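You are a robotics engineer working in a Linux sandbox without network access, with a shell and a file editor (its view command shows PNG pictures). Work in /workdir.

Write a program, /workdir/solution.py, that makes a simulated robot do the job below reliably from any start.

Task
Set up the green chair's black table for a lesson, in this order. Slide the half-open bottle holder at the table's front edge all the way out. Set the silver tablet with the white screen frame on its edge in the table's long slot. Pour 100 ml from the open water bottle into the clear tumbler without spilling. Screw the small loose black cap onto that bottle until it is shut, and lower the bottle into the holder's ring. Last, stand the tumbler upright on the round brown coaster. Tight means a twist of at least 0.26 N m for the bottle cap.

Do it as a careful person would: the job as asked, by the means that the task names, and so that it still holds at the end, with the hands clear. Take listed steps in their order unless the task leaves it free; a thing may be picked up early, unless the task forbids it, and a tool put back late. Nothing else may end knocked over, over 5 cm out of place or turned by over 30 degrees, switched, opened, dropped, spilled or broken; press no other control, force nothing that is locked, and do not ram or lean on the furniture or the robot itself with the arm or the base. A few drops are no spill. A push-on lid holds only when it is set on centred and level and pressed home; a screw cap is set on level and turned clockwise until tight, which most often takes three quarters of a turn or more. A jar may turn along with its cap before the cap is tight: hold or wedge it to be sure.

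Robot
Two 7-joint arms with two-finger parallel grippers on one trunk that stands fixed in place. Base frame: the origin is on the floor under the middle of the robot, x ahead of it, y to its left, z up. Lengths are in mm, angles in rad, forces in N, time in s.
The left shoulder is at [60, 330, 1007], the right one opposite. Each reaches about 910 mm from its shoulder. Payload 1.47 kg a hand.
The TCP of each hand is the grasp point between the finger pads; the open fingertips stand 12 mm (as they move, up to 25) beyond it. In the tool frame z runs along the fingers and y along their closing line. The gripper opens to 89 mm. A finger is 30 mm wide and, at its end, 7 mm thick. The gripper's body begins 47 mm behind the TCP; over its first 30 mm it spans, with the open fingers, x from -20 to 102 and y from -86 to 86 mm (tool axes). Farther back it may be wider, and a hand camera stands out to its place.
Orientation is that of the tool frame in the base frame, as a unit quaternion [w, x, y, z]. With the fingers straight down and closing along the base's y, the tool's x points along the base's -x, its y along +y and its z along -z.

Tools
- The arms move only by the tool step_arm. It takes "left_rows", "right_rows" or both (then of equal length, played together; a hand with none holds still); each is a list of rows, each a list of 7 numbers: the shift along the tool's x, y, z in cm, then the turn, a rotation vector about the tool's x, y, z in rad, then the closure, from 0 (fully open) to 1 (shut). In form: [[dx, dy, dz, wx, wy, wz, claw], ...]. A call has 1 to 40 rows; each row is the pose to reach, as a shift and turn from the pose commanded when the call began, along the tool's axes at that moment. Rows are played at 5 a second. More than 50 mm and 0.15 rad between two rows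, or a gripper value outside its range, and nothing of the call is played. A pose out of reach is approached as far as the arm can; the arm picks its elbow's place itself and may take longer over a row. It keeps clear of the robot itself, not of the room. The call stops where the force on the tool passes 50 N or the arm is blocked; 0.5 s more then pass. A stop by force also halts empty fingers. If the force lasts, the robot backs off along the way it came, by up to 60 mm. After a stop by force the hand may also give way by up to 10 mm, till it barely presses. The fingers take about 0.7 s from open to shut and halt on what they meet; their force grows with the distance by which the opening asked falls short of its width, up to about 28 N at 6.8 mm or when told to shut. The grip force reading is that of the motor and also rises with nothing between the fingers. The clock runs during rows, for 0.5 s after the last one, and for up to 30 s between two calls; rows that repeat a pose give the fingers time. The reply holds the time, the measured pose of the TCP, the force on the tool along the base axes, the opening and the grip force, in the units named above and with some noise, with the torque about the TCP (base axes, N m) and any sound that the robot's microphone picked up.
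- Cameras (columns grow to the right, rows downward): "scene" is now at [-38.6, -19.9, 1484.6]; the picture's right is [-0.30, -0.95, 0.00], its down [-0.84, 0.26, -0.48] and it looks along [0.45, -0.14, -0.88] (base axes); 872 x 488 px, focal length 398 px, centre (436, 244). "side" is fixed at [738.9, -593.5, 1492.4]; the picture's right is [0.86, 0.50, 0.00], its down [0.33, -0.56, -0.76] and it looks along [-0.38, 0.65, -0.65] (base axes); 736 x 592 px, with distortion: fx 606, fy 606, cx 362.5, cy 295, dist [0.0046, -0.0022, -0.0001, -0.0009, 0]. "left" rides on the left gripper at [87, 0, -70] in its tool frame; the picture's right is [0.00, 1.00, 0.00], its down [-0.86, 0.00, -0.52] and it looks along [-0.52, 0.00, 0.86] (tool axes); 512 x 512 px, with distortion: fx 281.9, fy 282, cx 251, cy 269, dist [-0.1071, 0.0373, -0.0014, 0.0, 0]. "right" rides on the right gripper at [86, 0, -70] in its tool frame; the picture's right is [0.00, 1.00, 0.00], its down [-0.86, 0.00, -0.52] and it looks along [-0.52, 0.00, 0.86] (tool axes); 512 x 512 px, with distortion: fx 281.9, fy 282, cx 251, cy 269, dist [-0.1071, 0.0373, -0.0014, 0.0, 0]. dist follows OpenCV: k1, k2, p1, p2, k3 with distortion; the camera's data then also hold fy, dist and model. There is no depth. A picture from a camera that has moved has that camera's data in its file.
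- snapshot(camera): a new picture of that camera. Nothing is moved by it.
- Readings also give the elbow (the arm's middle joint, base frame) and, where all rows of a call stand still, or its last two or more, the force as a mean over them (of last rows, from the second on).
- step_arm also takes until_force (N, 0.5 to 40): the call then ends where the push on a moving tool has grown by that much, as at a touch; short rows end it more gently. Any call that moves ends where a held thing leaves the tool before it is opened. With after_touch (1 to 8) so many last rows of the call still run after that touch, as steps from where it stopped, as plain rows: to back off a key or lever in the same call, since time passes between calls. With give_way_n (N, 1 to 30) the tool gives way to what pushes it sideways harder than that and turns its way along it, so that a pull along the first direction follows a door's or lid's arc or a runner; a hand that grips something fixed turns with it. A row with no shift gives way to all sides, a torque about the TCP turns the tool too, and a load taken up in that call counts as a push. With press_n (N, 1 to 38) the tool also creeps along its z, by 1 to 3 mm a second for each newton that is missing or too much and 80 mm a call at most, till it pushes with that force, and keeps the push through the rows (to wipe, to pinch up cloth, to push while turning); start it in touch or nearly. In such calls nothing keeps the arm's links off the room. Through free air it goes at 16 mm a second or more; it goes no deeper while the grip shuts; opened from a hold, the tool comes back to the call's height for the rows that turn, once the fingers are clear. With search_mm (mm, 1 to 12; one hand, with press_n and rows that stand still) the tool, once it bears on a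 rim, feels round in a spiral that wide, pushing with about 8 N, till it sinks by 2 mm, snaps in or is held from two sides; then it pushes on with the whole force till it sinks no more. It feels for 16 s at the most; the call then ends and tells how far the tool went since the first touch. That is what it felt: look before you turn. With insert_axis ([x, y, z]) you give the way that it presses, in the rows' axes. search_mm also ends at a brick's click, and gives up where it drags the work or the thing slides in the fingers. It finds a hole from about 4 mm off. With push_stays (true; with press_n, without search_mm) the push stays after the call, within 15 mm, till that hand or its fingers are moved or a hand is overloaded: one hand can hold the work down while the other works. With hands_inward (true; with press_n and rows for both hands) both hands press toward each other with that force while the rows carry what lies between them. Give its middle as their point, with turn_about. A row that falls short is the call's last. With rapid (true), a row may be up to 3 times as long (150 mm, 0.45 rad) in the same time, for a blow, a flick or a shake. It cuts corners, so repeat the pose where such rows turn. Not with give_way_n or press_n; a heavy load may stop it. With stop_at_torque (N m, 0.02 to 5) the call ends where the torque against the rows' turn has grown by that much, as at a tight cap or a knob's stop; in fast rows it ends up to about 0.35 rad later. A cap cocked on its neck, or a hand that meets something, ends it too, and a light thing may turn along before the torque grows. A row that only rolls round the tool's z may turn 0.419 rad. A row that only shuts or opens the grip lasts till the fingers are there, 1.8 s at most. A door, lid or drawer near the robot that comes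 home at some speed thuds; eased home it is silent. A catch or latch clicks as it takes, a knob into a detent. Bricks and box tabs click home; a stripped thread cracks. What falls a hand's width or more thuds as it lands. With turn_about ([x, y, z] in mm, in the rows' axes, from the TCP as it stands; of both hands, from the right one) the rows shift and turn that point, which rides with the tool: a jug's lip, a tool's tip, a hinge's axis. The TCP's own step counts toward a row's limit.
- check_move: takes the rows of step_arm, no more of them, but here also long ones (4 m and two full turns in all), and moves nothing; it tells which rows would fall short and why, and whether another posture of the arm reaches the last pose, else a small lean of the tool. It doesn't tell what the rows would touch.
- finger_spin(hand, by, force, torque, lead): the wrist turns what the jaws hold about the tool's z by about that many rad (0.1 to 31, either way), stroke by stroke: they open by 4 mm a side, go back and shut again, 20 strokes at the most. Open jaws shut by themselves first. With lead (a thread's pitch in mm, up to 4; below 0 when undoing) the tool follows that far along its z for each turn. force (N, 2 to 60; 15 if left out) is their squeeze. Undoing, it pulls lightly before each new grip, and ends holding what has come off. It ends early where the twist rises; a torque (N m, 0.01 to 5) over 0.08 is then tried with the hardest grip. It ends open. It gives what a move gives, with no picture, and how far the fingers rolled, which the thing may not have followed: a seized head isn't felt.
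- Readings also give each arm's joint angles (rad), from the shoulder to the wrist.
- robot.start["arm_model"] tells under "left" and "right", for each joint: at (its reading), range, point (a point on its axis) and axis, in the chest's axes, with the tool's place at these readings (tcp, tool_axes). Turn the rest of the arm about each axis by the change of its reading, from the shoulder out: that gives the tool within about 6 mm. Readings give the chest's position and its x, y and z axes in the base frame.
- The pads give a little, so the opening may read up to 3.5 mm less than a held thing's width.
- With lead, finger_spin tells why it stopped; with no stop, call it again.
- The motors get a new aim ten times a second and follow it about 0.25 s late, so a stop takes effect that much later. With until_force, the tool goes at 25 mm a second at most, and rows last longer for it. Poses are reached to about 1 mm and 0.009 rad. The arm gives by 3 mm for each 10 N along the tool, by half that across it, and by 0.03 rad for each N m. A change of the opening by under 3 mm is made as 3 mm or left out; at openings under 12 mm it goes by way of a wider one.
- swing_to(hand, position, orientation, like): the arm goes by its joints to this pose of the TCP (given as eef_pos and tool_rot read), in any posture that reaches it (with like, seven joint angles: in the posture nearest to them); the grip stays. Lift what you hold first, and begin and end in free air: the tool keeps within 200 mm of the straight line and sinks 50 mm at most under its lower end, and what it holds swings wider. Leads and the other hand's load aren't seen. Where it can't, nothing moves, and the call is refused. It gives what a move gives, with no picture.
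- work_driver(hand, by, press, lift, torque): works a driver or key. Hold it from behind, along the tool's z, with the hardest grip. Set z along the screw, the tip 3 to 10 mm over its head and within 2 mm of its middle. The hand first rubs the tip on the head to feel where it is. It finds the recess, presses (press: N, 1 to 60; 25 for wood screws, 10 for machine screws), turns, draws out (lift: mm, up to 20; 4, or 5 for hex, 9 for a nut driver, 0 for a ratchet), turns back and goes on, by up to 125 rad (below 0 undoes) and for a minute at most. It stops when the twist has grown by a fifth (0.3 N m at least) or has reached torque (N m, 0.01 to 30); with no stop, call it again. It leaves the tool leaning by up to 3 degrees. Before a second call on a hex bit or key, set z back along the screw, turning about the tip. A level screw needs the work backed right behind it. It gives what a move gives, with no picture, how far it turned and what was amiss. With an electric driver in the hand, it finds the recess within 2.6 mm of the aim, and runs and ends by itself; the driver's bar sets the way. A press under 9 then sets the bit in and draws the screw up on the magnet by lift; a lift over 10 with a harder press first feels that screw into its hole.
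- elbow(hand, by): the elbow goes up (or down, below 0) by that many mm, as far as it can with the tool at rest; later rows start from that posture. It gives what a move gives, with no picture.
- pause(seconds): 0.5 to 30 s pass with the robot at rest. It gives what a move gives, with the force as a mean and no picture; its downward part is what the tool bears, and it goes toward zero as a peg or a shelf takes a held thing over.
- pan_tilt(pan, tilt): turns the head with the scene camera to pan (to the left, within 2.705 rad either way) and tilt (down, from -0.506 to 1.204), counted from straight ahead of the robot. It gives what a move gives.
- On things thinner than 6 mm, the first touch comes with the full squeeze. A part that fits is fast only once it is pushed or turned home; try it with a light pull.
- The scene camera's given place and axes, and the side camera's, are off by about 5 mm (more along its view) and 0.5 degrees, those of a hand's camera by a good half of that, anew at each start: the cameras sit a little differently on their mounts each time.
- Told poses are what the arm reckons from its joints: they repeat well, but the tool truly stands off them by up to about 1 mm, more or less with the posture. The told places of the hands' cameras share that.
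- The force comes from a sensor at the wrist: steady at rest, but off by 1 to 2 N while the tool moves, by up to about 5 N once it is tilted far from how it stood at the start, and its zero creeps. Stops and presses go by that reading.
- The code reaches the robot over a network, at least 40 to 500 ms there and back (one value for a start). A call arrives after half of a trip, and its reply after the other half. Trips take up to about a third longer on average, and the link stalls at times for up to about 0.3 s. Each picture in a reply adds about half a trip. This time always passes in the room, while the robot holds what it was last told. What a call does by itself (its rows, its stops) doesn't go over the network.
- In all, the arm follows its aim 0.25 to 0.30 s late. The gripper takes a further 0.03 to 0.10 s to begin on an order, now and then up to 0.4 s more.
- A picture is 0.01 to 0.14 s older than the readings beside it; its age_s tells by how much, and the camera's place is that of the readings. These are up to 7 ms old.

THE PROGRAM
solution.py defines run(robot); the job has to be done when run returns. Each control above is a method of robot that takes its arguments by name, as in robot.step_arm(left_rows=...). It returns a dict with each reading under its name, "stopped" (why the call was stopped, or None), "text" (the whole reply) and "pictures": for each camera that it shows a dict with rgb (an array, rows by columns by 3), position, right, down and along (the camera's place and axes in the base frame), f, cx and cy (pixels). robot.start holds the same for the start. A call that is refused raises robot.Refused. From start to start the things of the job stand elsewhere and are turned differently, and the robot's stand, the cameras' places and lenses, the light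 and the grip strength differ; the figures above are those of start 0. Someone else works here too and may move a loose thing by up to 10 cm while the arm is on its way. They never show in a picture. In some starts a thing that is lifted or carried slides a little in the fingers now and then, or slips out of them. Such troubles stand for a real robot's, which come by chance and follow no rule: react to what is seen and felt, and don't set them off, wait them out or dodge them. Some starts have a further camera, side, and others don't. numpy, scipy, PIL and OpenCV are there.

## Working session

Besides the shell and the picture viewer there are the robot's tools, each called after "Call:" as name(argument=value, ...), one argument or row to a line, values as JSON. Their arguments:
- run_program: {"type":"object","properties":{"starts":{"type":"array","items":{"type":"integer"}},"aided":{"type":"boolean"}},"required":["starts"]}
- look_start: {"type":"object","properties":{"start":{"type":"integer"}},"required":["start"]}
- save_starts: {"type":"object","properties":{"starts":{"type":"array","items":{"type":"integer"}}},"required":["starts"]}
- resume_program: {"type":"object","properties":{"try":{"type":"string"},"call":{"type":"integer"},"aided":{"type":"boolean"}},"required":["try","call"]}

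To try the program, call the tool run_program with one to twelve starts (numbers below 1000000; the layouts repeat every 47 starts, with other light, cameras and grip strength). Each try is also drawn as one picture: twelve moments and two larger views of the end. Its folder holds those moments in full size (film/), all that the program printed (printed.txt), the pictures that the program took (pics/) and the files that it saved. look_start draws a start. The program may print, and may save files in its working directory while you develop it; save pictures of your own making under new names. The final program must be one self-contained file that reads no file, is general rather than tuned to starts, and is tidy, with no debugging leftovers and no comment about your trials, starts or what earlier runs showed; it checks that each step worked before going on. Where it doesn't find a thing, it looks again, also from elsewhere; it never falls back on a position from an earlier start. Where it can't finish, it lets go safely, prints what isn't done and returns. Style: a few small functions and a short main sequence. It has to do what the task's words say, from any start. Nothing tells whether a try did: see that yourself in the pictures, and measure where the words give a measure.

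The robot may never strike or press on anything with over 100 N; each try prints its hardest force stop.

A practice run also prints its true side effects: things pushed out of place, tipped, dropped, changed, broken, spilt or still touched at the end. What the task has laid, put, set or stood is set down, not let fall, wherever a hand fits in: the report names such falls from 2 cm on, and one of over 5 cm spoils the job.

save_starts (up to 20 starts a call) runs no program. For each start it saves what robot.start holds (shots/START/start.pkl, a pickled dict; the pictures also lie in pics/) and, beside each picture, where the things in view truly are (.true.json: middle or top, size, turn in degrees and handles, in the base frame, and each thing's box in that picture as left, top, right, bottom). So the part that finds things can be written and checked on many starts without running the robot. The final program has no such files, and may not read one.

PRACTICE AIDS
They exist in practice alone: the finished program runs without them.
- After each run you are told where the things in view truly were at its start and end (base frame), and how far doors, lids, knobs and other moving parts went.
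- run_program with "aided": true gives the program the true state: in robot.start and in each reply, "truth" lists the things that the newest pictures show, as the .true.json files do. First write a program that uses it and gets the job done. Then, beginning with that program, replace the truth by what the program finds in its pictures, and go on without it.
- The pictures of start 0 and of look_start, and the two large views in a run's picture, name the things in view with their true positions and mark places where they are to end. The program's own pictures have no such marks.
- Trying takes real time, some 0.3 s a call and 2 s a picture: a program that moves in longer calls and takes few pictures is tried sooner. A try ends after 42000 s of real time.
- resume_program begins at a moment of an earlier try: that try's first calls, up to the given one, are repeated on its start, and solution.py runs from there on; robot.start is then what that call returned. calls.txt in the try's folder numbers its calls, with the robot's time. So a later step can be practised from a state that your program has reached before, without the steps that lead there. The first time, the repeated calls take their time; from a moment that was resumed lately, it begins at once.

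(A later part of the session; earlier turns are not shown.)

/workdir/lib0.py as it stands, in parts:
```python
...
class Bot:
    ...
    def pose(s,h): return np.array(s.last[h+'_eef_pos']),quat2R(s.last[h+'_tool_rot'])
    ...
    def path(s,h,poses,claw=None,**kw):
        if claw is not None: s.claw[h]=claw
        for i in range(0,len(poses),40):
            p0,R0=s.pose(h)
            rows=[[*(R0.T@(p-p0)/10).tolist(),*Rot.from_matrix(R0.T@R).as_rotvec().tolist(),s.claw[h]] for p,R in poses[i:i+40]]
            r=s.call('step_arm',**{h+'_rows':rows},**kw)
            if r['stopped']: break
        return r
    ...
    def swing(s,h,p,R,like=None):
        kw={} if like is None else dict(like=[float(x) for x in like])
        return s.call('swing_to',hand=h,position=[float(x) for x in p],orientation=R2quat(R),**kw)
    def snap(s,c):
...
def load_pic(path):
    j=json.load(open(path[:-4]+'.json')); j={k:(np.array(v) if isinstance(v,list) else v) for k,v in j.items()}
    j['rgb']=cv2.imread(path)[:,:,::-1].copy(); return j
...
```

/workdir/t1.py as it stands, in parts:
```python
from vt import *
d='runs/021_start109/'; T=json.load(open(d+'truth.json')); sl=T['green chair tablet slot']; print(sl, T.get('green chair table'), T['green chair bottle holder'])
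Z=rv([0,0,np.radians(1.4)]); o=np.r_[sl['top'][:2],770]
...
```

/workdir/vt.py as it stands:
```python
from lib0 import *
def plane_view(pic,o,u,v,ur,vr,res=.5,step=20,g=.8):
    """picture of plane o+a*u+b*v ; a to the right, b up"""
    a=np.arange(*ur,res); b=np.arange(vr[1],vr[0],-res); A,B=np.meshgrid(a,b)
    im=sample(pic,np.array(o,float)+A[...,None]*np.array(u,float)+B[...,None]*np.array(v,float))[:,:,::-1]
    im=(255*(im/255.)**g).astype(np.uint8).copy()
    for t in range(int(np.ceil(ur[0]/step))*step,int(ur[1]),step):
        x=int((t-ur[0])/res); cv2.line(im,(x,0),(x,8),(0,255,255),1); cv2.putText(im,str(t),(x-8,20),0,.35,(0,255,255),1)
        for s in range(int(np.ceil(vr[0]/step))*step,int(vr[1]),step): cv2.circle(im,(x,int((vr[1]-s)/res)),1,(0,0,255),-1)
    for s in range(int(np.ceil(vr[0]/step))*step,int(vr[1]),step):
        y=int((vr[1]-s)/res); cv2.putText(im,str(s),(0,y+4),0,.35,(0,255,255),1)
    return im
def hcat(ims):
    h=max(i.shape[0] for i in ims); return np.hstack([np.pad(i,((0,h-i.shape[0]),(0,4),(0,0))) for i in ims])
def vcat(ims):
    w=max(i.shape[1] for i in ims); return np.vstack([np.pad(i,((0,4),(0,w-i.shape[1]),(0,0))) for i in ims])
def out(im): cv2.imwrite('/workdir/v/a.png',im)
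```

View /workdir/v/a.png

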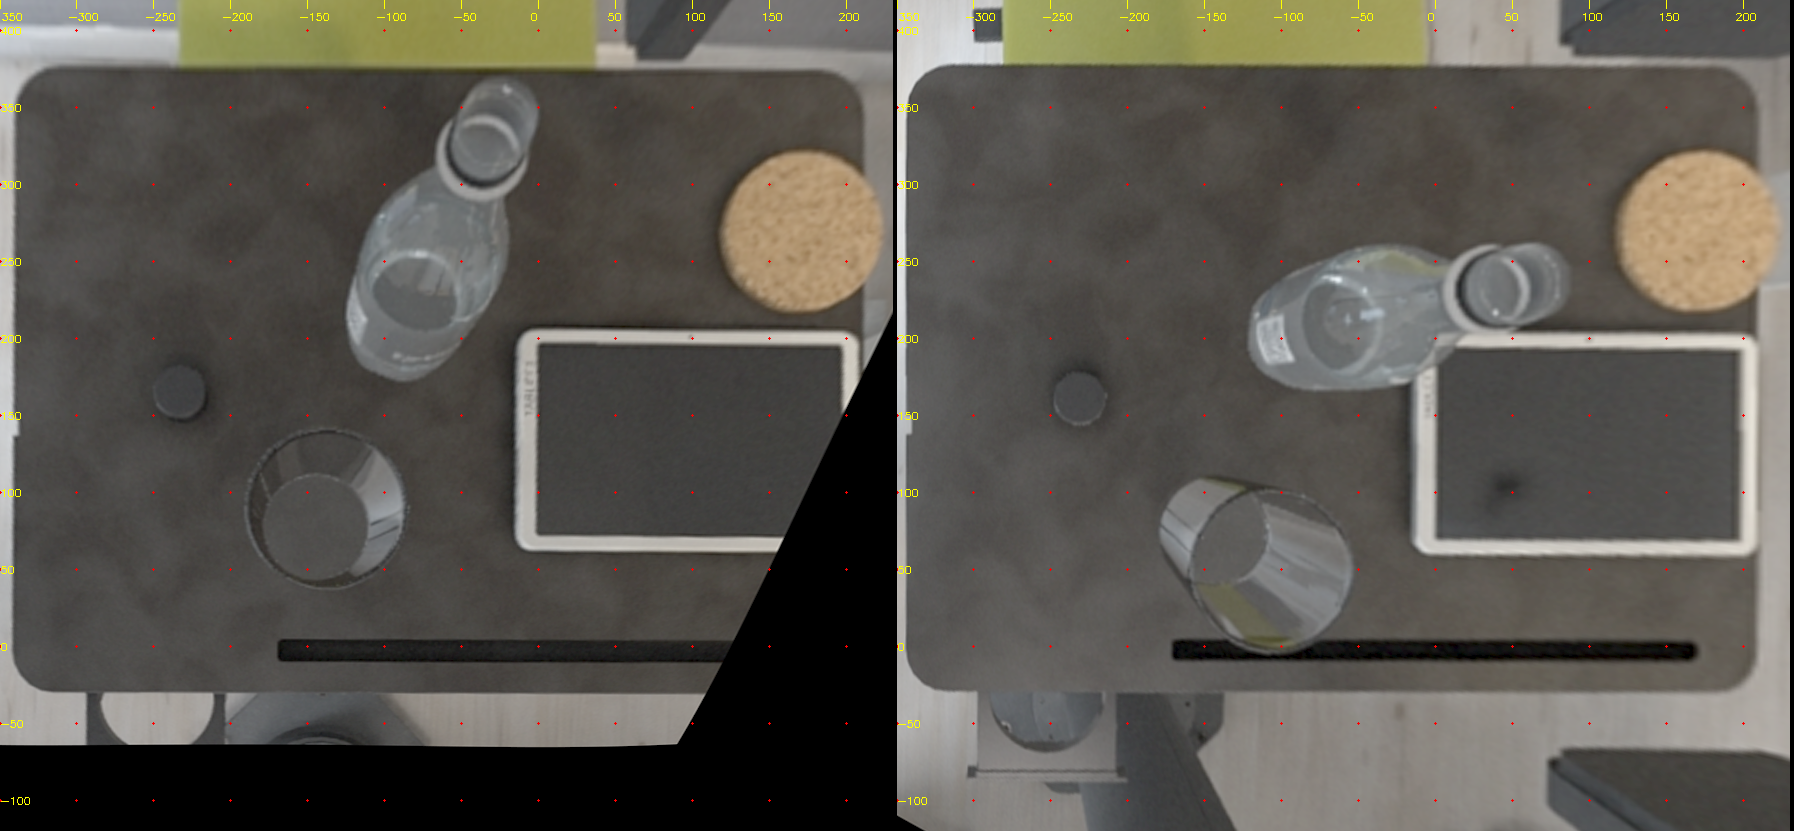

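```bash
cd /workdir; cat > see.py <<'E'
import numpy as np, cv2
from scipy.optimize import least_squares
UP = np.array([0., 0., 1.])
TOP = 770.

def turn(vector):
    return cv2.Rodrigues(np.asarray(vector, float))[0]

def yaw(degrees):
    return turn(UP * np.radians(degrees))

def outline(half_x, half_y, corner, z, centre=(0, 0), spacing=3.):
    """Points and outward normals along a level rectangle with round corners."""
    angle = np.linspace(0, 2 * np.pi, 4 * int(corner / spacing * 1.6 + 1), endpoint=False)
    angle += angle[1] / 2
    normals = [np.c_[np.cos(angle), np.sin(angle)]]
    inner = np.array([half_x, half_y]) - corner
    points = [np.sign(normals[0]) * inner + corner * normals[0]]
    for normal in np.array([[1., 0], [-1, 0], [0, 1], [0, -1]]):
        length = abs(normal[::-1]) @ inner
        along = np.arange(spacing / 2 - length, length, spacing)[:, None] * normal[::-1]
        points.append(normal * [half_x, half_y] + along)
        normals.append(normal + 0 * along)
    points, normals = np.vstack(points) + centre, np.vstack(normals)
    return np.c_[points, np.full(len(points), z)], np.c_[normals, np.zeros(len(points))]

class View:
    def __init__(self, picture, mount=np.zeros(6)):
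        self.rgb = picture['rgb'].astype(np.float32)
        self.grey = self.rgb.mean(2)
        self.focal = np.array([picture['f'], picture.get('fy', picture['f'])])
        self.centre = np.array([picture['cx'], picture['cy']])
        self.dist = picture.get('dist', np.zeros(5))
        self.told = np.array(picture['position']), np.c_[picture['right'], picture['down'], picture['along']]
        self.correct(mount)

    def correct(self, mount):
        position, axes = self.told
        self.position, self.axes = position + axes @ mount[:3], axes @ turn(np.radians(mount[3:6]))

    def project(self, points):
        local = (points - self.position) @ self.axes
        depth = np.maximum(local[..., 2], 1e-3)
        x, y = np.clip(local[..., 0] / depth, -2, 2), np.clip(local[..., 1] / depth, -2, 2)
        k1, k2, p1, p2, k3 = self.dist
        r2 = x * x + y * y
        gain = 1 + r2 * (k1 + r2 * (k2 + r2 * k3))
        return self.centre + self.focal * np.stack([x * gain + 2 * p1 * x * y + p2 * (r2 + 2 * x * x),
                                                    y * gain + 2 * p2 * x * y + p1 * (r2 + 2 * y * y)], -1)

    def read(self, pixels, image=None):
        return cv2.remap(self.grey if image is None else image, pixels.astype(np.float32), None, cv2.INTER_CUBIC,
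                         borderValue=[np.nan] * 3)

    def edges(self, points, normals, sign, reach):
        """Near each projected point, the strongest step in brightness across the outline."""
        pixels = self.project(points)
        along = self.project(points + np.cross(UP, normals)) - pixels
        across = np.c_[-along[:, 1], along[:, 0]] / (np.linalg.norm(along, axis=1)[:, None] + 1e-9)
        across *= np.sign(((self.project(points + normals) - pixels) * across).sum(1))[:, None]
        offsets = np.arange(-reach - 1, reach + 1.01, .25)
        profile = self.read(pixels[:, None] + offsets[:, None] * across[:, None], cv2.GaussianBlur(self.grey, (0, 0), .7))
        step = np.nan_to_num(sign * (profile[:, 6:] - profile[:, :-6]))
        best = step.argmax(1)
        weight = np.maximum(step - .6 * step.max(1, keepdims=True), 0) * (abs(np.arange(step.shape[1]) - best[:, None]) < 7)
        shift = weight @ offsets[3:-3] / (weight.sum(1) + 1e-9)
        good = (step.max(1) > 6) & (best > 0) & (best < step.shape[1] - 1) & ~np.isnan(profile).any(1)
        return good, pixels + shift[:, None] * across, across

def placed(shape, pose):
    axes = yaw(pose[2])
    return shape[0] @ axes.T + [pose[0], pose[1], 0], shape[1] @ axes.T
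E
cat > t2.py <<'E'
# joint fit of model dimensions on several surveys
from see import *
import glob,json,pickle,sys
from lib0 import load_pic
def load(d):
    T=json.load(open(d+'/truth.json')); V=[]
    for f in sorted(glob.glob(d+'/pics/*.png')):
        c=f.split('_')[-1][:-4]
        if c=='side' or ('000_' in f and c=='scene'): continue
        v=View(load_pic(f)); v.cam=c; V.append(v)
    return T,V
def shapes(m):
    x0,x1,y0,y1,r,sw,sl,hx,hy,tz,ox,oy,zb=m
    n=lambda s,ref:s
    return [(0,outline((x1-x0)/2,(y1-y0)/2,r,TOP,((x0+x1)/2,(y0+y1)/2),6),1),(0,outline(sw,sl,3,TOP,(0,0),4),1),(1,outline(hx,hy,1,tz),1),(1,outline(ox,oy,8,tz),-1)]
M0=np.array([-28,377,-209,341,30,7.5,170,61.5,97,778,69,106,752.])
def deform(m):
    # keep the point count fixed: move the points of the nominal shapes
    out=[]
    for k,(b,(P,N),s) in enumerate(shapes(M0)):
        d=m-M0; P=P.copy(); px=N[:,0]>1e-6; nx=N[:,0]<-1e-6; py=N[:,1]>1e-6; ny=N[:,1]<-1e-6
        if k==0:
            P[:,0]+=px*d[1]+nx*d[0]; P[:,1]+=py*d[3]+ny*d[2]; c=(px|nx)&(py|ny); P[c,:2]+=d[4]*(N[c,:2]-np.sign(N[c,:2]))
        else:
            a,b_=[(5,6),(7,8),(10,11)][k-1]; P[:,0]+=(px*1.-nx)*d[a]; P[:,1]+=(py*1.-ny)*d[b_]
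            if k>1: P[:,2]+=d[9]
        out.append((b,(P,N),s))
    return out
np.set_printoptions(suppress=True,linewidth=200,precision=2)
for d in sorted(glob.glob('runs/021*')):
    T,V=load(d); sl=T['green chair tablet slot']; tb=T['tablet']
    cams=['left','right','scene']
    x=np.r_[sl['top'][:2],1.4,tb['centre'][:2],.5,np.zeros(21),M0]
    def geo(x):
        S=deform(x[27:]); out=[]
        for v in V:
            i=6+7*cams.index(v.cam); v.correct(x[i:i+6])
            for k,(b,s,sign) in enumerate(S):
                P,N=placed(s,x[3*b:3*b+3])
                if k==0: P[((v.position-P)*N).sum(1)>0,2]=x[-1]
                out.append((v,P,N,sign,x[i+6]))
        return out
    for reach in (6,4,2,1.5):
        E=[v.edges(P,N,sign,reach) for v,P,N,sign,b in geo(x)]
        def res(x):
            r=[(((v.project(P[g])-px[g])*a[g]).sum(1)+b*sign) for (v,P,N,sign,b),(g,px,a) in zip(geo(x),E)]
            return np.concatenate(r+[x[6:27]/np.tile([3,3,3,.3,.3,.3,.3],3)*.5,(x[27:]-M0)*(.1 if reach<5 else 5)])
        s=least_squares(res,x,loss='cauchy',f_scale=reach/5,x_scale='jac',max_nfev=6); x=s.x
    print(d,'n',len(s.fun),'med',np.median(abs(s.fun)).round(2),'table',x[:3]-[*sl['top'][:2],0],'tab',x[3:6]-[*tb['centre'][:2],0]); print('  ',x[6:27].reshape(3,7).tolist().__repr__()[:0],x[6:13],x[13:20],x[20:27]); print('  ',x[27:])
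E
time python t2.py
```

```text
runs/021_start0 n 7729 med 0.19 table [-3.09 -0.29  1.38] tab [-1.26 -2.71  0.24]
    [ 3.71  5.46 -4.19 -0.28 -0.06  0.06 -0.32] [-0.19 -0.76 -1.65 -0.22  0.46  0.27 -0.43] [ 4.76 -1.52 -7.81  0.24 -0.3  -0.01 -0.32]
   [ -27.97  381.26 -212.35  344.27   29.54    7.69  171.03   62.03   98.11  779.67   69.34  107.38  752.93]
runs/021_start109 n 7964 med 0.18 table [-0.23  2.21  1.24] tab [-0.82  1.01  1.03]
    [ 1.62 -0.34  4.63  0.   -0.09 -0.02 -0.13] [ 0.9  -0.51 -1.17 -0.3   0.02  0.41 -0.2 ] [-0.91 -1.24  6.   -0.09 -0.08  0.19 -0.11]
   [ -27.37  376.44 -209.35  339.73   28.27    7.24  168.6    60.83   96.34  779.82   68.87  106.42  754.28]
runs/021_start13 n 7241 med 0.17 table [1.46 1.87 1.04] tab [0.27 1.06 0.8 ]
    [-0.9  -3.38  4.64 -0.37 -0.23  0.27 -0.13] [ 2.05 -0.67  1.13 -0.44 -0.43  0.37  0.17] [-14.54 -62.66  30.81  -2.44   1.88   0.38  -0.19]
   [ -26.89  374.74 -207.64  338.04   27.91    6.87  167.95   60.24   95.54  780.29   68.76  106.24  126.67]
runs/021_start167 n 7388 med 0.2 table [-0.2  -0.37  1.83] tab [ 0.59 -0.16  0.9 ]
    [ 0.95 -0.06  5.26 -0.16  0.27 -0.35 -0.45] [ 0.7  -0.96  2.46  0.03 -0.23 -0.19 -0.19] [ 2.1  -5.18  4.84  0.22 -0.02 -0.41 -0.07]
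   [ -27.36  375.73 -208.65  339.11   28.27    7.38  168.54   60.88   96.22  779.82   68.53  105.86  752.98]
runs/021_start21 n 7881 med 0.16 table [-1.38  0.49  1.41] tab [-0.46 -1.15  0.19]
    [-0.03  1.34 -5.55  0.18  0.26 -0.23 -0.32] [-1.49 -2.33 -6.61 -0.08 -0.    0.01 -0.25] [-1.44 -1.9   1.09 -0.31  0.25  0.42 -0.18]
   [ -27.66  378.03 -210.36  341.16   28.63    7.42  169.39   61.3    97.02  779.77   68.93  106.52  753.53]
runs/021_start71 n 7285 med 0.16 table [ 0.07 -0.5   1.75] tab [ 0.59 -0.18  0.53]
    [ 3.05 -4.43  4.26 -0.45  0.34 -0.43 -0.07] [ 1.3   0.82  1.67 -0.61  0.23  0.04 -0.12] [ 6.17  2.51  9.08  0.11 -0.52 -0.02 -0.28]
   [ -27.24  374.88 -208.24  339.04   27.84    7.2   168.45   60.66   95.91  779.6    68.73  106.05  753.34]
real	0m19.292s
user	0m27.367s
sys	0m0.195s
```

```bash
cd /workdir; python - <<'E'
s=open('t2.py').read()
s=s[:s.index("for d in sorted")]+'''
M0=np.array([-27.4,376.8,-209.4,340.2,28.4,7.3,169,61,96.5,779.8,68.8,106.4,753.4])
for usef in (1,0):
  for d in sorted(glob.glob('runs/021*')):
    T,V=load(d); sl=T['green chair tablet slot']; tb=T['tablet']
    cams=['left','right','scene']; S=deform(M0)
    for v in V: v.f0=v.focal.copy(); v.d0=np.array(v.dist,float)
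    x=np.r_[sl['top'][:2],1.4,tb['centre'][:2],.5,np.zeros(27)]
    def geo(x):
        out=[]
        for v in V:
            i=6+9*cams.index(v.cam); v.correct(x[i:i+6]); v.focal=v.f0*(1+usef*x[i+7]/100); v.dist=v.d0+[usef*x[i+8]/100,0,0,0,0]
            for k,(b,s,sign) in enumerate(S):
                P,N=placed(s,x[3*b:3*b+3])
                if k==0: P[((v.position-P)*N).sum(1)>0,2]=M0[-1]
                out.append((v,P,N,sign,x[i+6]))
        return out
    for reach in (8,4,2,1.5):
        E=[v.edges(P,N,sign,reach) for v,P,N,sign,b in geo(x)]
        def res(x):
            r=[(((v.project(P[g])-px[g])*a[g]).sum(1)+b*sign) for (v,P,N,sign,b),(g,px,a) in zip(geo(x),E)]
            r=np.concatenate(r); c=reach/5; r=np.sign(r)*c*np.sqrt(np.log1p((r/c)**2))
            return np.r_[r,x[6:]/np.tile([3,3,3,.3,.3,.3,.3,1,1],3)*.7]
        s=least_squares(res,x,x_scale='jac',max_nfev=6); x=s.x
    print(d[9:],'cost',round(s.cost),'table',x[:3]-[*sl['top'][:2],0],'tab',x[3:6]-[*tb['centre'][:2],0]); print('  ',x[6:15],x[15:24],x[24:])
'''
open('t2.py','w').write(s)
E
time python t2.py
```

```text
start0 cost 221 table [-1.49 -1.06  1.29] tab [-1.16 -2.44  0.15]
   [ 3.22  4.55  5.12 -0.31 -0.    0.1  -0.05 -1.02 -0.65] [ 0.02 -2.15  3.32 -0.29  0.42  0.37 -0.18 -0.19  0.07] [ 1.92 -0.66  1.65  0.38 -0.14  0.05 -0.17  0.19 -0.79]
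start109 cost 205 table [-0.4   1.9   1.29] tab [-0.81  1.    1.08]
   [ 1.59  0.83  5.88  0.16 -0.08 -0.04 -0.16 -0.59  0.25] [ 0.94 -0.18 -0.96 -0.26  0.02  0.36 -0.27 -0.13  0.03] [-1.09 -1.    2.18 -0.09 -0.08  0.15 -0.16  0.33  0.22]
start13 cost 200 table [0.82 1.9  1.07] tab [0.18 0.88 0.82]
   [-1.29 -3.46 -0.88 -0.41 -0.19  0.28 -0.37  0.86  0.23] [ 1.35  0.25 -1.31 -0.35 -0.33  0.37 -0.16  0.17  0.15] [-0.56 -3.02  1.55  0.32  0.47  0.23 -0.29 -0.05 -0.19]
start167 cost 221 table [-0.57 -0.46  1.85] tab [ 0.71 -0.35  0.9 ]
   [ 0.52 -0.49  4.54 -0.22  0.33 -0.35 -0.44 -0.07 -0.04] [ 2.08 -0.82  2.99  0.02 -0.41 -0.25 -0.13 -0.45 -0.15] [ 5.02  2.29 -0.64 -0.25 -0.23 -0.29 -0.13 -0.88  0.12]
start21 cost 181 table [-1.02  0.37  1.38] tab [-0.43 -1.04  0.19]
   [-0.06  1.15 -3.65  0.17  0.26 -0.22 -0.21 -0.19 -0.1 ] [-1.38 -2.99 -5.19 -0.15 -0.02  0.01 -0.13 -0.03 -0.16] [-0.45 -1.27  0.7  -0.26  0.21  0.43 -0.12  0.36 -0.26]
start71 cost 185 table [-0.46 -0.2   1.69] tab [ 0.58 -0.44  0.44]
   [ 1.85 -2.67  3.84 -0.31  0.44 -0.34 -0.25  0.13 -0.37] [ 1.52  2.28  1.48 -0.46  0.19  0.08 -0.21 -0.33 -0.08] [ 0.85  1.6   1.57  0.06 -0.25  0.03 -0.31  0.37  0.28]
start0 cost 248 table [-1.58  1.61  1.28] tab [-1.35 -2.19  0.14]
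   [ 4.18  4.2  -0.03 -0.34 -0.14  0.11 -0.08  0.   -0.  ] [-1.93 -1.99  2.74 -0.26  0.66  0.46 -0.19 -0.    0.  ] [ 5.97 -5.83 -0.66  0.   -0.45  0.05 -0.13  0.    0.  ]
start109 cost 213 table [-0.34  2.    1.25] tab [-0.82  0.99  1.05]
   [ 1.66 -0.2   4.37  0.02 -0.1  -0.03 -0.19  0.   -0.  ] [ 0.91 -0.31 -1.4  -0.28  0.02  0.4  -0.27 -0.    0.  ] [-0.74 -1.02  5.23 -0.08 -0.1   0.18 -0.16  0.    0.  ]
start13 cost 218 table [0.84 1.58 1.08] tab [0.22 0.8  0.82]
   [-1.42 -2.75  2.99 -0.31 -0.16  0.26 -0.38 -0.   -0.  ] [ 1.81  0.12 -0.41 -0.36 -0.4   0.35 -0.15 -0.   -0.  ] [-1.13 -3.24  1.06  0.3   0.52  0.22 -0.29  0.    0.  ]
start167 cost 223 table [-0.58 -0.46  1.84] tab [ 0.72 -0.3   0.89]
   [ 0.56 -0.57  4.18 -0.23  0.32 -0.35 -0.44  0.    0.  ] [ 1.95 -0.94  1.08  0.   -0.4  -0.23 -0.14 -0.    0.  ] [ 4.76  2.98 -8.05 -0.2  -0.21 -0.28 -0.14  0.    0.  ]
start21 cost 184 table [-1.03  0.38  1.39] tab [-0.44 -1.01  0.19]
   [ 0.07  0.99 -4.65  0.15  0.24 -0.22 -0.21 -0.    0.  ] [-1.54 -2.89 -5.55 -0.14  0.01  0.01 -0.14  0.   -0.  ] [-0.47 -1.7   3.61 -0.29  0.21  0.42 -0.11  0.    0.  ]
start71 cost 192 table [-0.43 -0.2   1.69] tab [ 0.55 -0.45  0.45]
   [ 2.58 -2.25  3.68 -0.24  0.34 -0.36 -0.29 -0.   -0.  ] [ 1.24  2.08  0.16 -0.49  0.22  0.1  -0.22 -0.    0.  ] [ 1.06  1.27  5.14  0.04 -0.26  0.03 -0.31  0.    0.  ]
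real	0m42.172s
user	1m6.884s
sys	0m0.189s
```

```bash
cd /workdir
python - <<'E'
s=open('see.py').read()
s=s.replace("mount=np.zeros(6)):","mount=np.zeros(8)):")
s=s.replace("""        self.focal = np.array([picture['f'], picture.get('fy', picture['f'])])
""","""        self.told_focal = np.array([picture['f'], picture.get('fy', picture['f'])])
""")
s=s.replace("""axes @ turn(np.radians(mount[3:6]))
""","""axes @ turn(np.radians(mount[3:6]))
        self.focal, self.bloom = self.told_focal * (1 + mount[6] / 100), mount[7]
""")
s=s.replace("""        self.grey = self.rgb.mean(2)
""","""        self.grey = cv2.GaussianBlur(self.rgb.mean(2), (0, 0), .7)
""").replace(", cv2.GaussianBlur(self.grey, (0, 0), .7))",")")
s+='''
TABLE = [(outline(202.1, 274.8, 28.4, TOP, (174.7, 65.4), 6), 1), (outline(7.3, 169, 3, TOP, spacing=4), 1)]
TABLET = [(outline(61, 96.5, 1, TOP + 9.8), 1), (outline(68.8, 106.4, 8, TOP + 9.8), -1)]

def circle(radius, z):
    return outline(radius, radius, radius, z, spacing=1.)

def match(view, shape, centre, span, cell, turns=(0,)):
    """How well the picture's edges follow a level outline, for each turn and each place on a grid."""
    size = int(np.linalg.norm(shape[0][:, :2], axis=1).max() / cell) + 2
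    steps = int(span / cell)
    offsets = np.arange(-steps - size, steps + size + 1) * cell
    x, y = np.meshgrid(centre[0] + offsets, centre[1] + offsets, indexing='ij')
    flat = view.read(view.project(np.dstack([x, y, 0 * x + shape[0][0, 2]])))
    gx, gy = np.gradient(cv2.GaussianBlur(flat, (0, 0), .6))
    power = gx * gx + gy * gy
    if np.isnan(power).all():
        return np.zeros((len(turns), 2 * steps + 1, 2 * steps + 1))
    power += 3 * np.nanmedian(power) + .1
    fields = [np.nan_to_num(field / power) for field in (gx * gx - gy * gy, 2 * gx * gy)]
    scores = []
    for angle in turns:
        points, normals = placed(shape, (0, 0, angle))
        cells = tuple(np.round(points[:, :2] / cell).astype(int).T + size)
        score = 0
        for field, weights in zip(fields, (normals[:, 0] ** 2 - normals[:, 1] ** 2, 2 * normals[:, 0] * normals[:, 1])):
            template = np.zeros((2 * size + 1,) * 2, np.float32)
            np.add.at(template, cells, weights / len(weights))
            score = score + cv2.matchTemplate(field, template, cv2.TM_CCORR)
        scores.append(score)
    return np.array(scores)

def search(views, shapes, centre, span, cell=1., turns=(0,)):
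    """The pose (x, y, turn) at which the shapes fit all views best, and the mean fit there (0 to 1)."""
    score = np.mean([match(view, shape, centre, span, cell, turns) for view in views for shape in shapes], 0)
    best = np.unravel_index(score.argmax(), score.shape)
    plane = cv2.GaussianBlur(score[best[0]], (0, 0), 1)
    weight = np.maximum(plane - .8 * plane[best[1:]], 0) * (np.hypot(*(np.indices(plane.shape).T - best[1:]).T) < 3.5)
    place = (np.indices(plane.shape) * weight).sum((1, 2)) / (weight.sum() + 1e-9)
    search.score = score
    return np.r_[centre[:2] + (place - len(plane) // 2) * cell, turns[best[0]]], score[best]

def fit(views, bodies, poses, mounts=None, reaches=(8, 4, 2, 1.5)):
    """Refines the bodies' poses, and the cameras' mounts if given, until their outlines lie on the edges seen."""
    cameras = list(mounts or ())
    count = 3 * len(bodies)
    state = np.concatenate([*poses, *(mounts[name] for name in cameras)])
    start = state.copy()
    spread = np.r_[np.full(count, 50.), np.tile([3, 3, 3, .3, .3, .3, .7, .3], len(cameras))]

    def outlines(state):
        for view in views:
            if cameras:
                view.correct(state[count:].reshape(-1, 8)[cameras.index(view.camera)])
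            for body, pose in zip(bodies, state[:count].reshape(-1, 3)):
                for shape, sign in body:
                    points, normals = placed(shape, pose)
                    if shape is TABLE[0][0]:
                        points[((view.position - points) * normals).sum(1) > 0, 2] -= 16.6
                    yield view, points, normals, sign

    def errors(state):
        error = np.concatenate([((view.project(points[good]) - pixels[good]) * across[good]).sum(1) + sign * view.bloom
                                for (view, points, _, sign), (good, pixels, across) in zip(outlines(state), seen)])
        scale = reach / 5
        return np.r_[np.sign(error) * scale * np.sqrt(np.log1p((error / scale) ** 2)), .7 * (state - start) / spread]

    for reach in reaches:
        seen = [view.edges(points, normals, sign, reach) for view, points, normals, sign in outlines(state)]
        state = least_squares(errors, state, x_scale='jac', max_nfev=5).x
    errors(state)
    for name, mount in zip(cameras, state[count:].reshape(-1, 8)):
        mounts[name] = mount
    return state[:count].reshape(-1, 3)
'''
open('see.py','w').write(s)
E
cat > t2.py <<'E'
from see import *
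import glob,json,pickle,sys,time
from lib0 import load_pic
np.set_printoptions(suppress=True,linewidth=200,precision=2)
# coarse table + tablet search on start pictures
for s in range(0,40):
    d=pickle.load(open(f'shots/{s}/start.pkl','rb')); T={t['name']:t for c in ('scene','side') for t in (lambda j: j if isinstance(j,list) else j['things'])(json.load(open(f'shots/{s}/pics/000_{c}.true.json')))}
    V=[View(d['pictures'][c]) for c in ('scene','left','right')]; t0=time.time()
    p,sc=search(V,[b[0] for b in TABLE],np.array([420,0]),400,5.,np.arange(-30,31,3.))
    S=search.score.max(0); i=np.unravel_index(S.argmax(),S.shape); S2=S.copy(); S2[max(0,i[0]-6):i[0]+7,:]=0; S3=S.copy(); S3[max(0,i[0]-6):i[0]+7,max(0,i[1]-10):i[1]+11]=0
    q,sc2=search(V,[b[0] for b in TABLET],p[:2]+[170,50],300,4.,np.arange(-90,90,4.))
    print(s,p-[*T['green chair tablet slot']['top'][:2],0],round(sc,2),round(S3.max(),2),q-[*T['tablet']['centre'][:2],0],round(sc2,2),round(time.time()-t0,1),T['tablet']['tilt'])
E
python t2.py
```

```text
0 [-6.67 -5.84  3.  ] 0.72 0.49 [-6.06 -3.47  2.  ] 0.82 0.8 90
1 [ 0.46 -5.53  3.  ] 0.73 0.47 [ 0.56 -2.43  2.  ] 0.86 0.8 90
2 [-2.67  4.66  0.  ] 0.64 0.41 [ 0.61 -1.47  2.  ] 0.83 0.7 90
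3 [-0.02 -2.75  3.  ] 0.68 0.44 [-0.33  0.9   2.  ] 0.8 0.7 90
4 [-1.97 -4.68  3.  ] 0.73 0.46 [-1.47 -1.77  2.  ] 0.81 0.7 90
5 [-4.51 -0.51  3.  ] 0.69 0.46 [-2.56  3.58  2.  ] 0.92 0.7 90
6 [-1.33  6.25  0.  ] 0.62 0.39 [1.69 1.98 2.  ] 0.74 0.7 90
7 [0.85 0.03 3.  ] 0.73 0.47 [2.18 2.06 2.  ] 0.89 0.8 90
8 [-5.45  2.12  0.  ] 0.64 0.4 [-1.92 -3.02  2.  ] 0.83 0.7 90
9 [-6.48  1.31  0.  ] 0.65 0.4 [-0.66 -2.75  2.  ] 0.84 0.7 90
10 [-3.6  -5.47  3.  ] 0.66 0.44 [-2.37 -1.16  2.  ] 0.83 0.7 90
11 [-6.6   7.56  0.  ] 0.69 0.45 [-3.28  3.07  2.  ] 0.76 0.7 90
12 [ 1.14 -3.53  3.  ] 0.62 0.41 [ 1.69 -0.75  2.  ] 0.78 0.7 90
13 [-7.19  7.69  0.  ] 0.69 0.46 [-3.42  2.5   2.  ] 0.83 0.7 90
14 [-1.73 -0.3   3.  ] 0.71 0.49 [-1.15  5.46  2.  ] 0.77 0.7 90
15 [-0.49  6.93  0.  ] 0.69 0.44 [1.92 1.04 2.  ] 0.9 0.7 90
16 [-1.8   7.25  0.  ] 0.58 0.38 [0.63 0.24 2.  ] 0.87 0.7 90
17 [ 2.63 -4.15  3.  ] 0.65 0.41 [ 3.27 -1.45  2.  ] 0.81 0.7 90
18 [-10.69  -4.72   3.  ] 0.61 0.41 [-6.74  0.31 -2.  ] 0.83 0.7 91
19 [ 1.2 -7.4  3. ] 0.66 0.45 [ 1.32 -4.87  2.  ] 0.8 0.7 90
20 [0.89 2.98 3.  ] 0.72 0.49 [2.42 1.54 2.  ] 0.83 0.7 90
21 [-1.82  4.43  0.  ] 0.68 0.44 [ 0.97  0.72 -2.  ] 0.82 0.7 90
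22 [ 0.23 -0.48  3.  ] 0.72 0.48 [0.52 2.81 2.  ] 0.83 0.7 90
23 [-2.44 -4.25  3.  ] 0.69 0.51 [-2.03 -1.45 -2.  ] 0.83 0.7 91
24 [-1.69 -3.65  3.  ] 0.67 0.47 [-1.12 -0.83  2.  ] 0.8 0.7 90
25 [-2.73  8.07  0.  ] 0.67 0.43 [-0.69  2.89  2.  ] 0.85 0.7 90
26 [-0.75 -1.82  3.  ] 0.8 0.49 [0.42 1.37 2.  ] 0.92 0.7 90
27 [-0.67 -4.19  3.  ] 0.73 0.51 [-0.28 -1.21  2.  ] 0.83 0.7 90
28 [-1.43  5.08  0.  ] 0.63 0.42 [3.1 0.7 2. ] 0.75 0.7 90
29 [-1.53  6.22  0.  ] 0.74 0.5 [ 0.58  0.5  -2.  ] 0.9 0.7 90
30 [-0.68 -3.43  3.  ] 0.74 0.47 [-0.9  -1.17  2.  ] 0.91 0.7 90
31 [-4.76  6.3   0.  ] 0.64 0.41 [-2.15  0.36 -2.  ] 0.79 0.7 91
32 [-5.68  6.2   0.  ] 0.66 0.44 [-1.09  0.29  2.  ] 0.84 0.7 90
33 [ 0.31 -0.35  3.  ] 0.66 0.43 [-0.08  1.52  2.  ] 0.76 0.7 90
34 [-11.69   6.46   0.  ] 0.62 0.41 [-8.13  3.84  2.  ] 0.81 0.7 90
35 [-2.47  7.1   0.  ] 0.64 0.46 [-0.97  0.52  2.  ] 0.75 0.7 90
36 [2.43 1.13 3.  ] 0.71 0.51 [3.01 3.28 2.  ] 0.85 0.7 90
37 [-5.3  -0.35  0.  ] 0.71 0.45 [-0.4  -4.21  2.  ] 0.85 0.7 90
38 [-2.46  2.76  0.  ] 0.69 0.45 [-1.24  1.27  2.  ] 0.87 0.7 90
39 [-4.21  9.28  0.  ] 0.65 0.46 [-1.78  4.18  2.  ] 0.87 0.7 90
```

```bash
cd /workdir; cat > devlib.py <<'E'
from see import *
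import glob,json,pickle,sys,time,os
from lib0 import load_pic
np.set_printoptions(suppress=True,linewidth=200,precision=2)
def survey(d):
    T=json.load(open(d+'/truth.json')); V=[]
    for f in sorted(glob.glob(d+'/pics/*.png')):
        c=f.split('_')[-1][:-4]
        if c=='side' or ('000_' in f and c=='scene'): continue
        v=View(load_pic(f)); v.camera=c; v.name=f.split('/')[-1][:-4]; V.append(v)
    if not os.path.exists(d+'/cal.pkl'):
        m={c:np.zeros(8) for c in ('left','right','scene')}; t=time.time()
        p=fit(V,[TABLE,TABLET],[np.r_[T['green chair tablet slot']['top'][:2],1.4],np.r_[T['tablet']['centre'][:2],.5]],m); pickle.dump((m,p),open(d+'/cal.pkl','wb')); print(time.time()-t)
    m,p=pickle.load(open(d+'/cal.pkl','rb'))
    for v in V: v.correct(m[v.camera])
    return T,V,p
E
cat > t2.py <<'E'
from devlib import *
D=[survey(d) for d in sorted(glob.glob('runs/021*'))]
for name,rs,zs in (('water bottle',np.arange(10,20.1,1),np.arange(920,948,2)),('tumbler',np.arange(36,42,.5),np.arange(857,866,1)),('bottle cap',np.arange(14,18,.5),np.arange(780,789,1)),('coaster',np.arange(48,52,.5),np.arange(772,779,1))):
    A=np.array([[np.mean([search([v for v in V if v.camera=='left'],[circle(r,z)],np.array(T[name]['centre']),3,.7)[1] for T,V,p in D if name in T]) for r in rs] for z in zs])
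    print(name,rs); 
    for z,a in zip(zs,A): print(z,(a*100).astype(int))
E
python t2.py
```

```text
2.0926785469055176
2.0856516361236572
2.193169116973877
2.2140300273895264
2.161947011947632
2.08243989944458
water bottle [10. 11. 12. 13. 14. 15. 16. 17. 18. 19. 20.]
920 [24 27 30 31 33 36 32 31 27 23 18]
922 [24 28 34 35 37 39 40 38 32 25 21]
924 [25 31 35 40 41 41 45 44 36 28 23]
926 [24 30 36 40 50 44 46 49 42 30 26]
928 [24 30 36 40 52 46 46 48 46 34 27]
930 [26 31 37 39 45 46 48 48 44 36 27]
932 [26 29 33 35 41 44 50 48 41 36 30]
934 [24 27 30 31 36 42 44 46 40 36 29]
936 [22 23 27 29 35 37 41 42 38 33 27]
938 [19 20 22 25 30 37 38 38 34 31 26]
940 [16 17 20 23 30 35 33 32 30 27 23]
942 [15 17 20 26 33 31 28 27 25 23 20]
944 [14 18 21 30 29 26 24 21 19 18 18]
946 [14 16 22 26 22 20 19 17 14 15 15]
tumbler [36.  36.5 37.  37.5 38.  38.5 39.  39.5 40.  40.5 41.  41.5]
857 [36 41 46 51 53 54 55 55 52 48 46 42]
858 [39 43 49 53 55 57 56 56 54 49 46 42]
859 [42 46 50 54 57 58 57 57 55 50 47 42]
860 [44 48 52 56 59 59 58 58 55 51 48 42]
861 [46 50 54 57 58 59 58 58 55 52 47 42]
862 [48 51 56 58 57 58 58 58 56 51 46 41]
863 [48 52 55 56 57 57 58 58 56 49 45 39]
864 [48 52 54 55 56 57 58 58 54 47 42 38]
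865 [47 49 52 54 55 57 58 56 51 44 40 36]
bottle cap [14.  14.5 15.  15.5 16.  16.5 17.  17.5]
780 [35 38 39 39 39 38 36 34]
781 [35 38 40 41 43 42 37 35]
782 [34 38 40 44 46 46 40 36]
783 [35 38 40 46 49 49 43 37]
784 [36 38 40 47 51 51 45 38]
785 [36 38 41 48 52 52 46 38]
786 [36 37 40 48 52 51 45 37]
787 [34 37 40 47 51 50 44 36]
788 [33 36 39 45 48 47 41 35]
coaster [48.  48.5 49.  49.5 50.  50.5 51.  51.5]
772 [41 44 50 55 59 61 62 61]
773 [42 46 52 57 61 63 63 61]
774 [44 48 54 59 62 63 63 61]
775 [44 49 56 60 63 63 62 60]
776 [45 50 57 61 63 63 62 59]
777 [45 51 58 61 62 62 60 56]
778 [45 52 58 61 62 61 58 54]
```

```bash
cd /workdir; cat >> see.py <<'E'

ROUND = {'bottle': [circle(17.3, TOP + 158), circle(14, TOP + 158), circle(13, TOP + 173)],
         'tumbler': [circle(38.7, TOP + 91)],
         'cap': [circle(16.2, TOP + 15)],
         'coaster': [circle(50.7, TOP + 5.5)]}
E
cat > t2.py <<'E'
from devlib import *
NM={'bottle':'water bottle','cap':'bottle cap','tumbler':'tumbler','coaster':'coaster'}
for d in sorted(glob.glob('runs/021*')):
    T,V,p=survey(d); c=placed((np.array([[175.,65,0]]),np.zeros((1,3))),p[0])[0][0]; o=[]
    for n in ROUND:
        if NM[n] not in T: continue
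        t=time.time(); W=[v for v in V if v.camera!='scene' and (v.camera=='left' or n=='coaster')]
        q,sc=search(W,ROUND[n],c,300,1.5); S=search.score[0].copy(); i=np.unravel_index(S.argmax(),S.shape); S[max(0,i[0]-8):i[0]+9,max(0,i[1]-8):i[1]+9]=0
        q2,s2=search(W,ROUND[n],q,8,.6)
        o.append(f"{n} {q2[:2]-T[NM[n]]['centre'][:2]} {sc:.2f}/{S.max():.2f} {s2:.2f}")
    print(d[9:],' | '.join(o),round(time.time()-t,1))
E
python t2.py
```

```text
start0 bottle [-0.42  0.89] 0.62/0.17 0.59 | tumbler [ 0.21 -0.07] 0.60/0.36 0.59 | cap [-0.96  1.15] 0.68/0.32 0.65 | coaster [-1.47 -0.93] 0.66/0.29 0.57 0.3
start109 bottle [-0.26  0.67] 0.63/0.15 0.51 | tumbler [0.13 1.05] 0.71/0.43 0.69 | cap [-0.61  1.04] 0.68/0.32 0.66 | coaster [-1.59  0.56] 0.70/0.31 0.65 0.3
start13 bottle [ 1.03 -0.85] 0.61/0.15 0.49 | tumbler [ 2.93 -1.8 ] 0.58/0.34 0.50 | cap [ 1.05 -0.58] 0.44/0.32 0.41 | coaster [-0.66 -1.08] 0.76/0.29 0.72 0.2
start167 bottle [-0.9  -0.42] 0.61/0.13 0.51 | tumbler [-2.51 -1.21] 0.61/0.38 0.54 | cap [-2.34 -0.58] 0.62/0.32 0.58 | coaster [0.38 0.96] 0.73/0.36 0.69 0.2
start21 bottle [-0.06  0.3 ] 0.48/0.15 0.45 | tumbler [0.02 1.17] 0.65/0.37 0.64 | cap [-0.74  0.6 ] 0.61/0.34 0.58 | coaster [-0.69 -0.63] 0.90/0.30 0.86 0.2
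start71 bottle [-0.62 -0.87] 0.66/0.20 0.58 | tumbler [-1.03  0.67] 0.67/0.36 0.67 | cap [-1.66 -0.34] 0.38/0.37 0.35 | coaster [-0.12  0.02] 0.82/0.28 0.79 0.2
```

```bash
cd /workdir
cat > t2.py <<'E'
from devlib import *
from vt import plane_view,hcat,out
D=[survey(d) for d in sorted(glob.glob('runs/021*'))]
rs=np.arange(36,41,.5); zs=np.arange(752,766,1.5)
for z in zs: print(z,[int(100*np.mean([search([v for v in V if v.camera=='left'],[circle(r,z)],np.array(T['green chair bottle holder ring']['top']),1.5,.7)[1] for T,V,p in D])) for r in rs])
for T,V,p in D:
    q,s=search([v for v in V if v.camera=='left'],[circle(38,757)],np.array(T['green chair bottle holder ring']['top']),20,.7); print((q[:2]-p[0][:2])@yaw(p[0][2])[:2,:2],s)
T,V,p=D[-1]; print(p)
ims=[]
for n in ('021_scene','014_left'):
    pic=load_pic(f'runs/021_start71/pics/{n}.png'); im=pic['rgb'][:,:,::-1].copy()
    from lib0 import project
    for y in (400,600,800,1000):
        for z,c in ((500,(255,0,0)),(850,(0,0,255))):
            for x in (400,600,800):
                u=project(pic,[x,y,z]).astype(int); cv2.circle(im,tuple(map(int,u)),2,c,-1); cv2.putText(im,f'{x//100},{y//100}',tuple(map(int,u)),0,.35,c,1)
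    ims.append(im)
out(hcat(ims))
E
python t2.py
```

```text
752.0 [24, 27, 29, 31, 32, 32, 31, 30, 29, 28]
753.5 [28, 31, 32, 33, 33, 33, 32, 32, 30, 28]
755.0 [31, 33, 34, 34, 34, 34, 33, 33, 31, 29]
756.5 [32, 34, 34, 34, 35, 35, 34, 34, 33, 30]
758.0 [33, 34, 35, 35, 36, 36, 35, 35, 33, 30]
759.5 [33, 34, 36, 37, 37, 36, 35, 35, 33, 31]
761.0 [34, 36, 36, 37, 36, 36, 36, 36, 34, 32]
762.5 [35, 36, 36, 36, 37, 37, 37, 36, 35, 32]
764.0 [34, 35, 36, 37, 37, 37, 37, 36, 33, 30]
765.5 [35, 36, 37, 37, 37, 36, 35, 34, 31, 27]
[-35.03 251.42] 0.37163264
[-34.86 248.75] 0.3678189
[-34.94 247.99] 0.3869471
[-34.6  247.68] 0.3970228
[-34.05 249.79] 0.40749207
[-31.03 248.78] 0.33801916
[[ 464.58  -85.18    1.69]
 [ 602.54 -170.46    0.45]]
```

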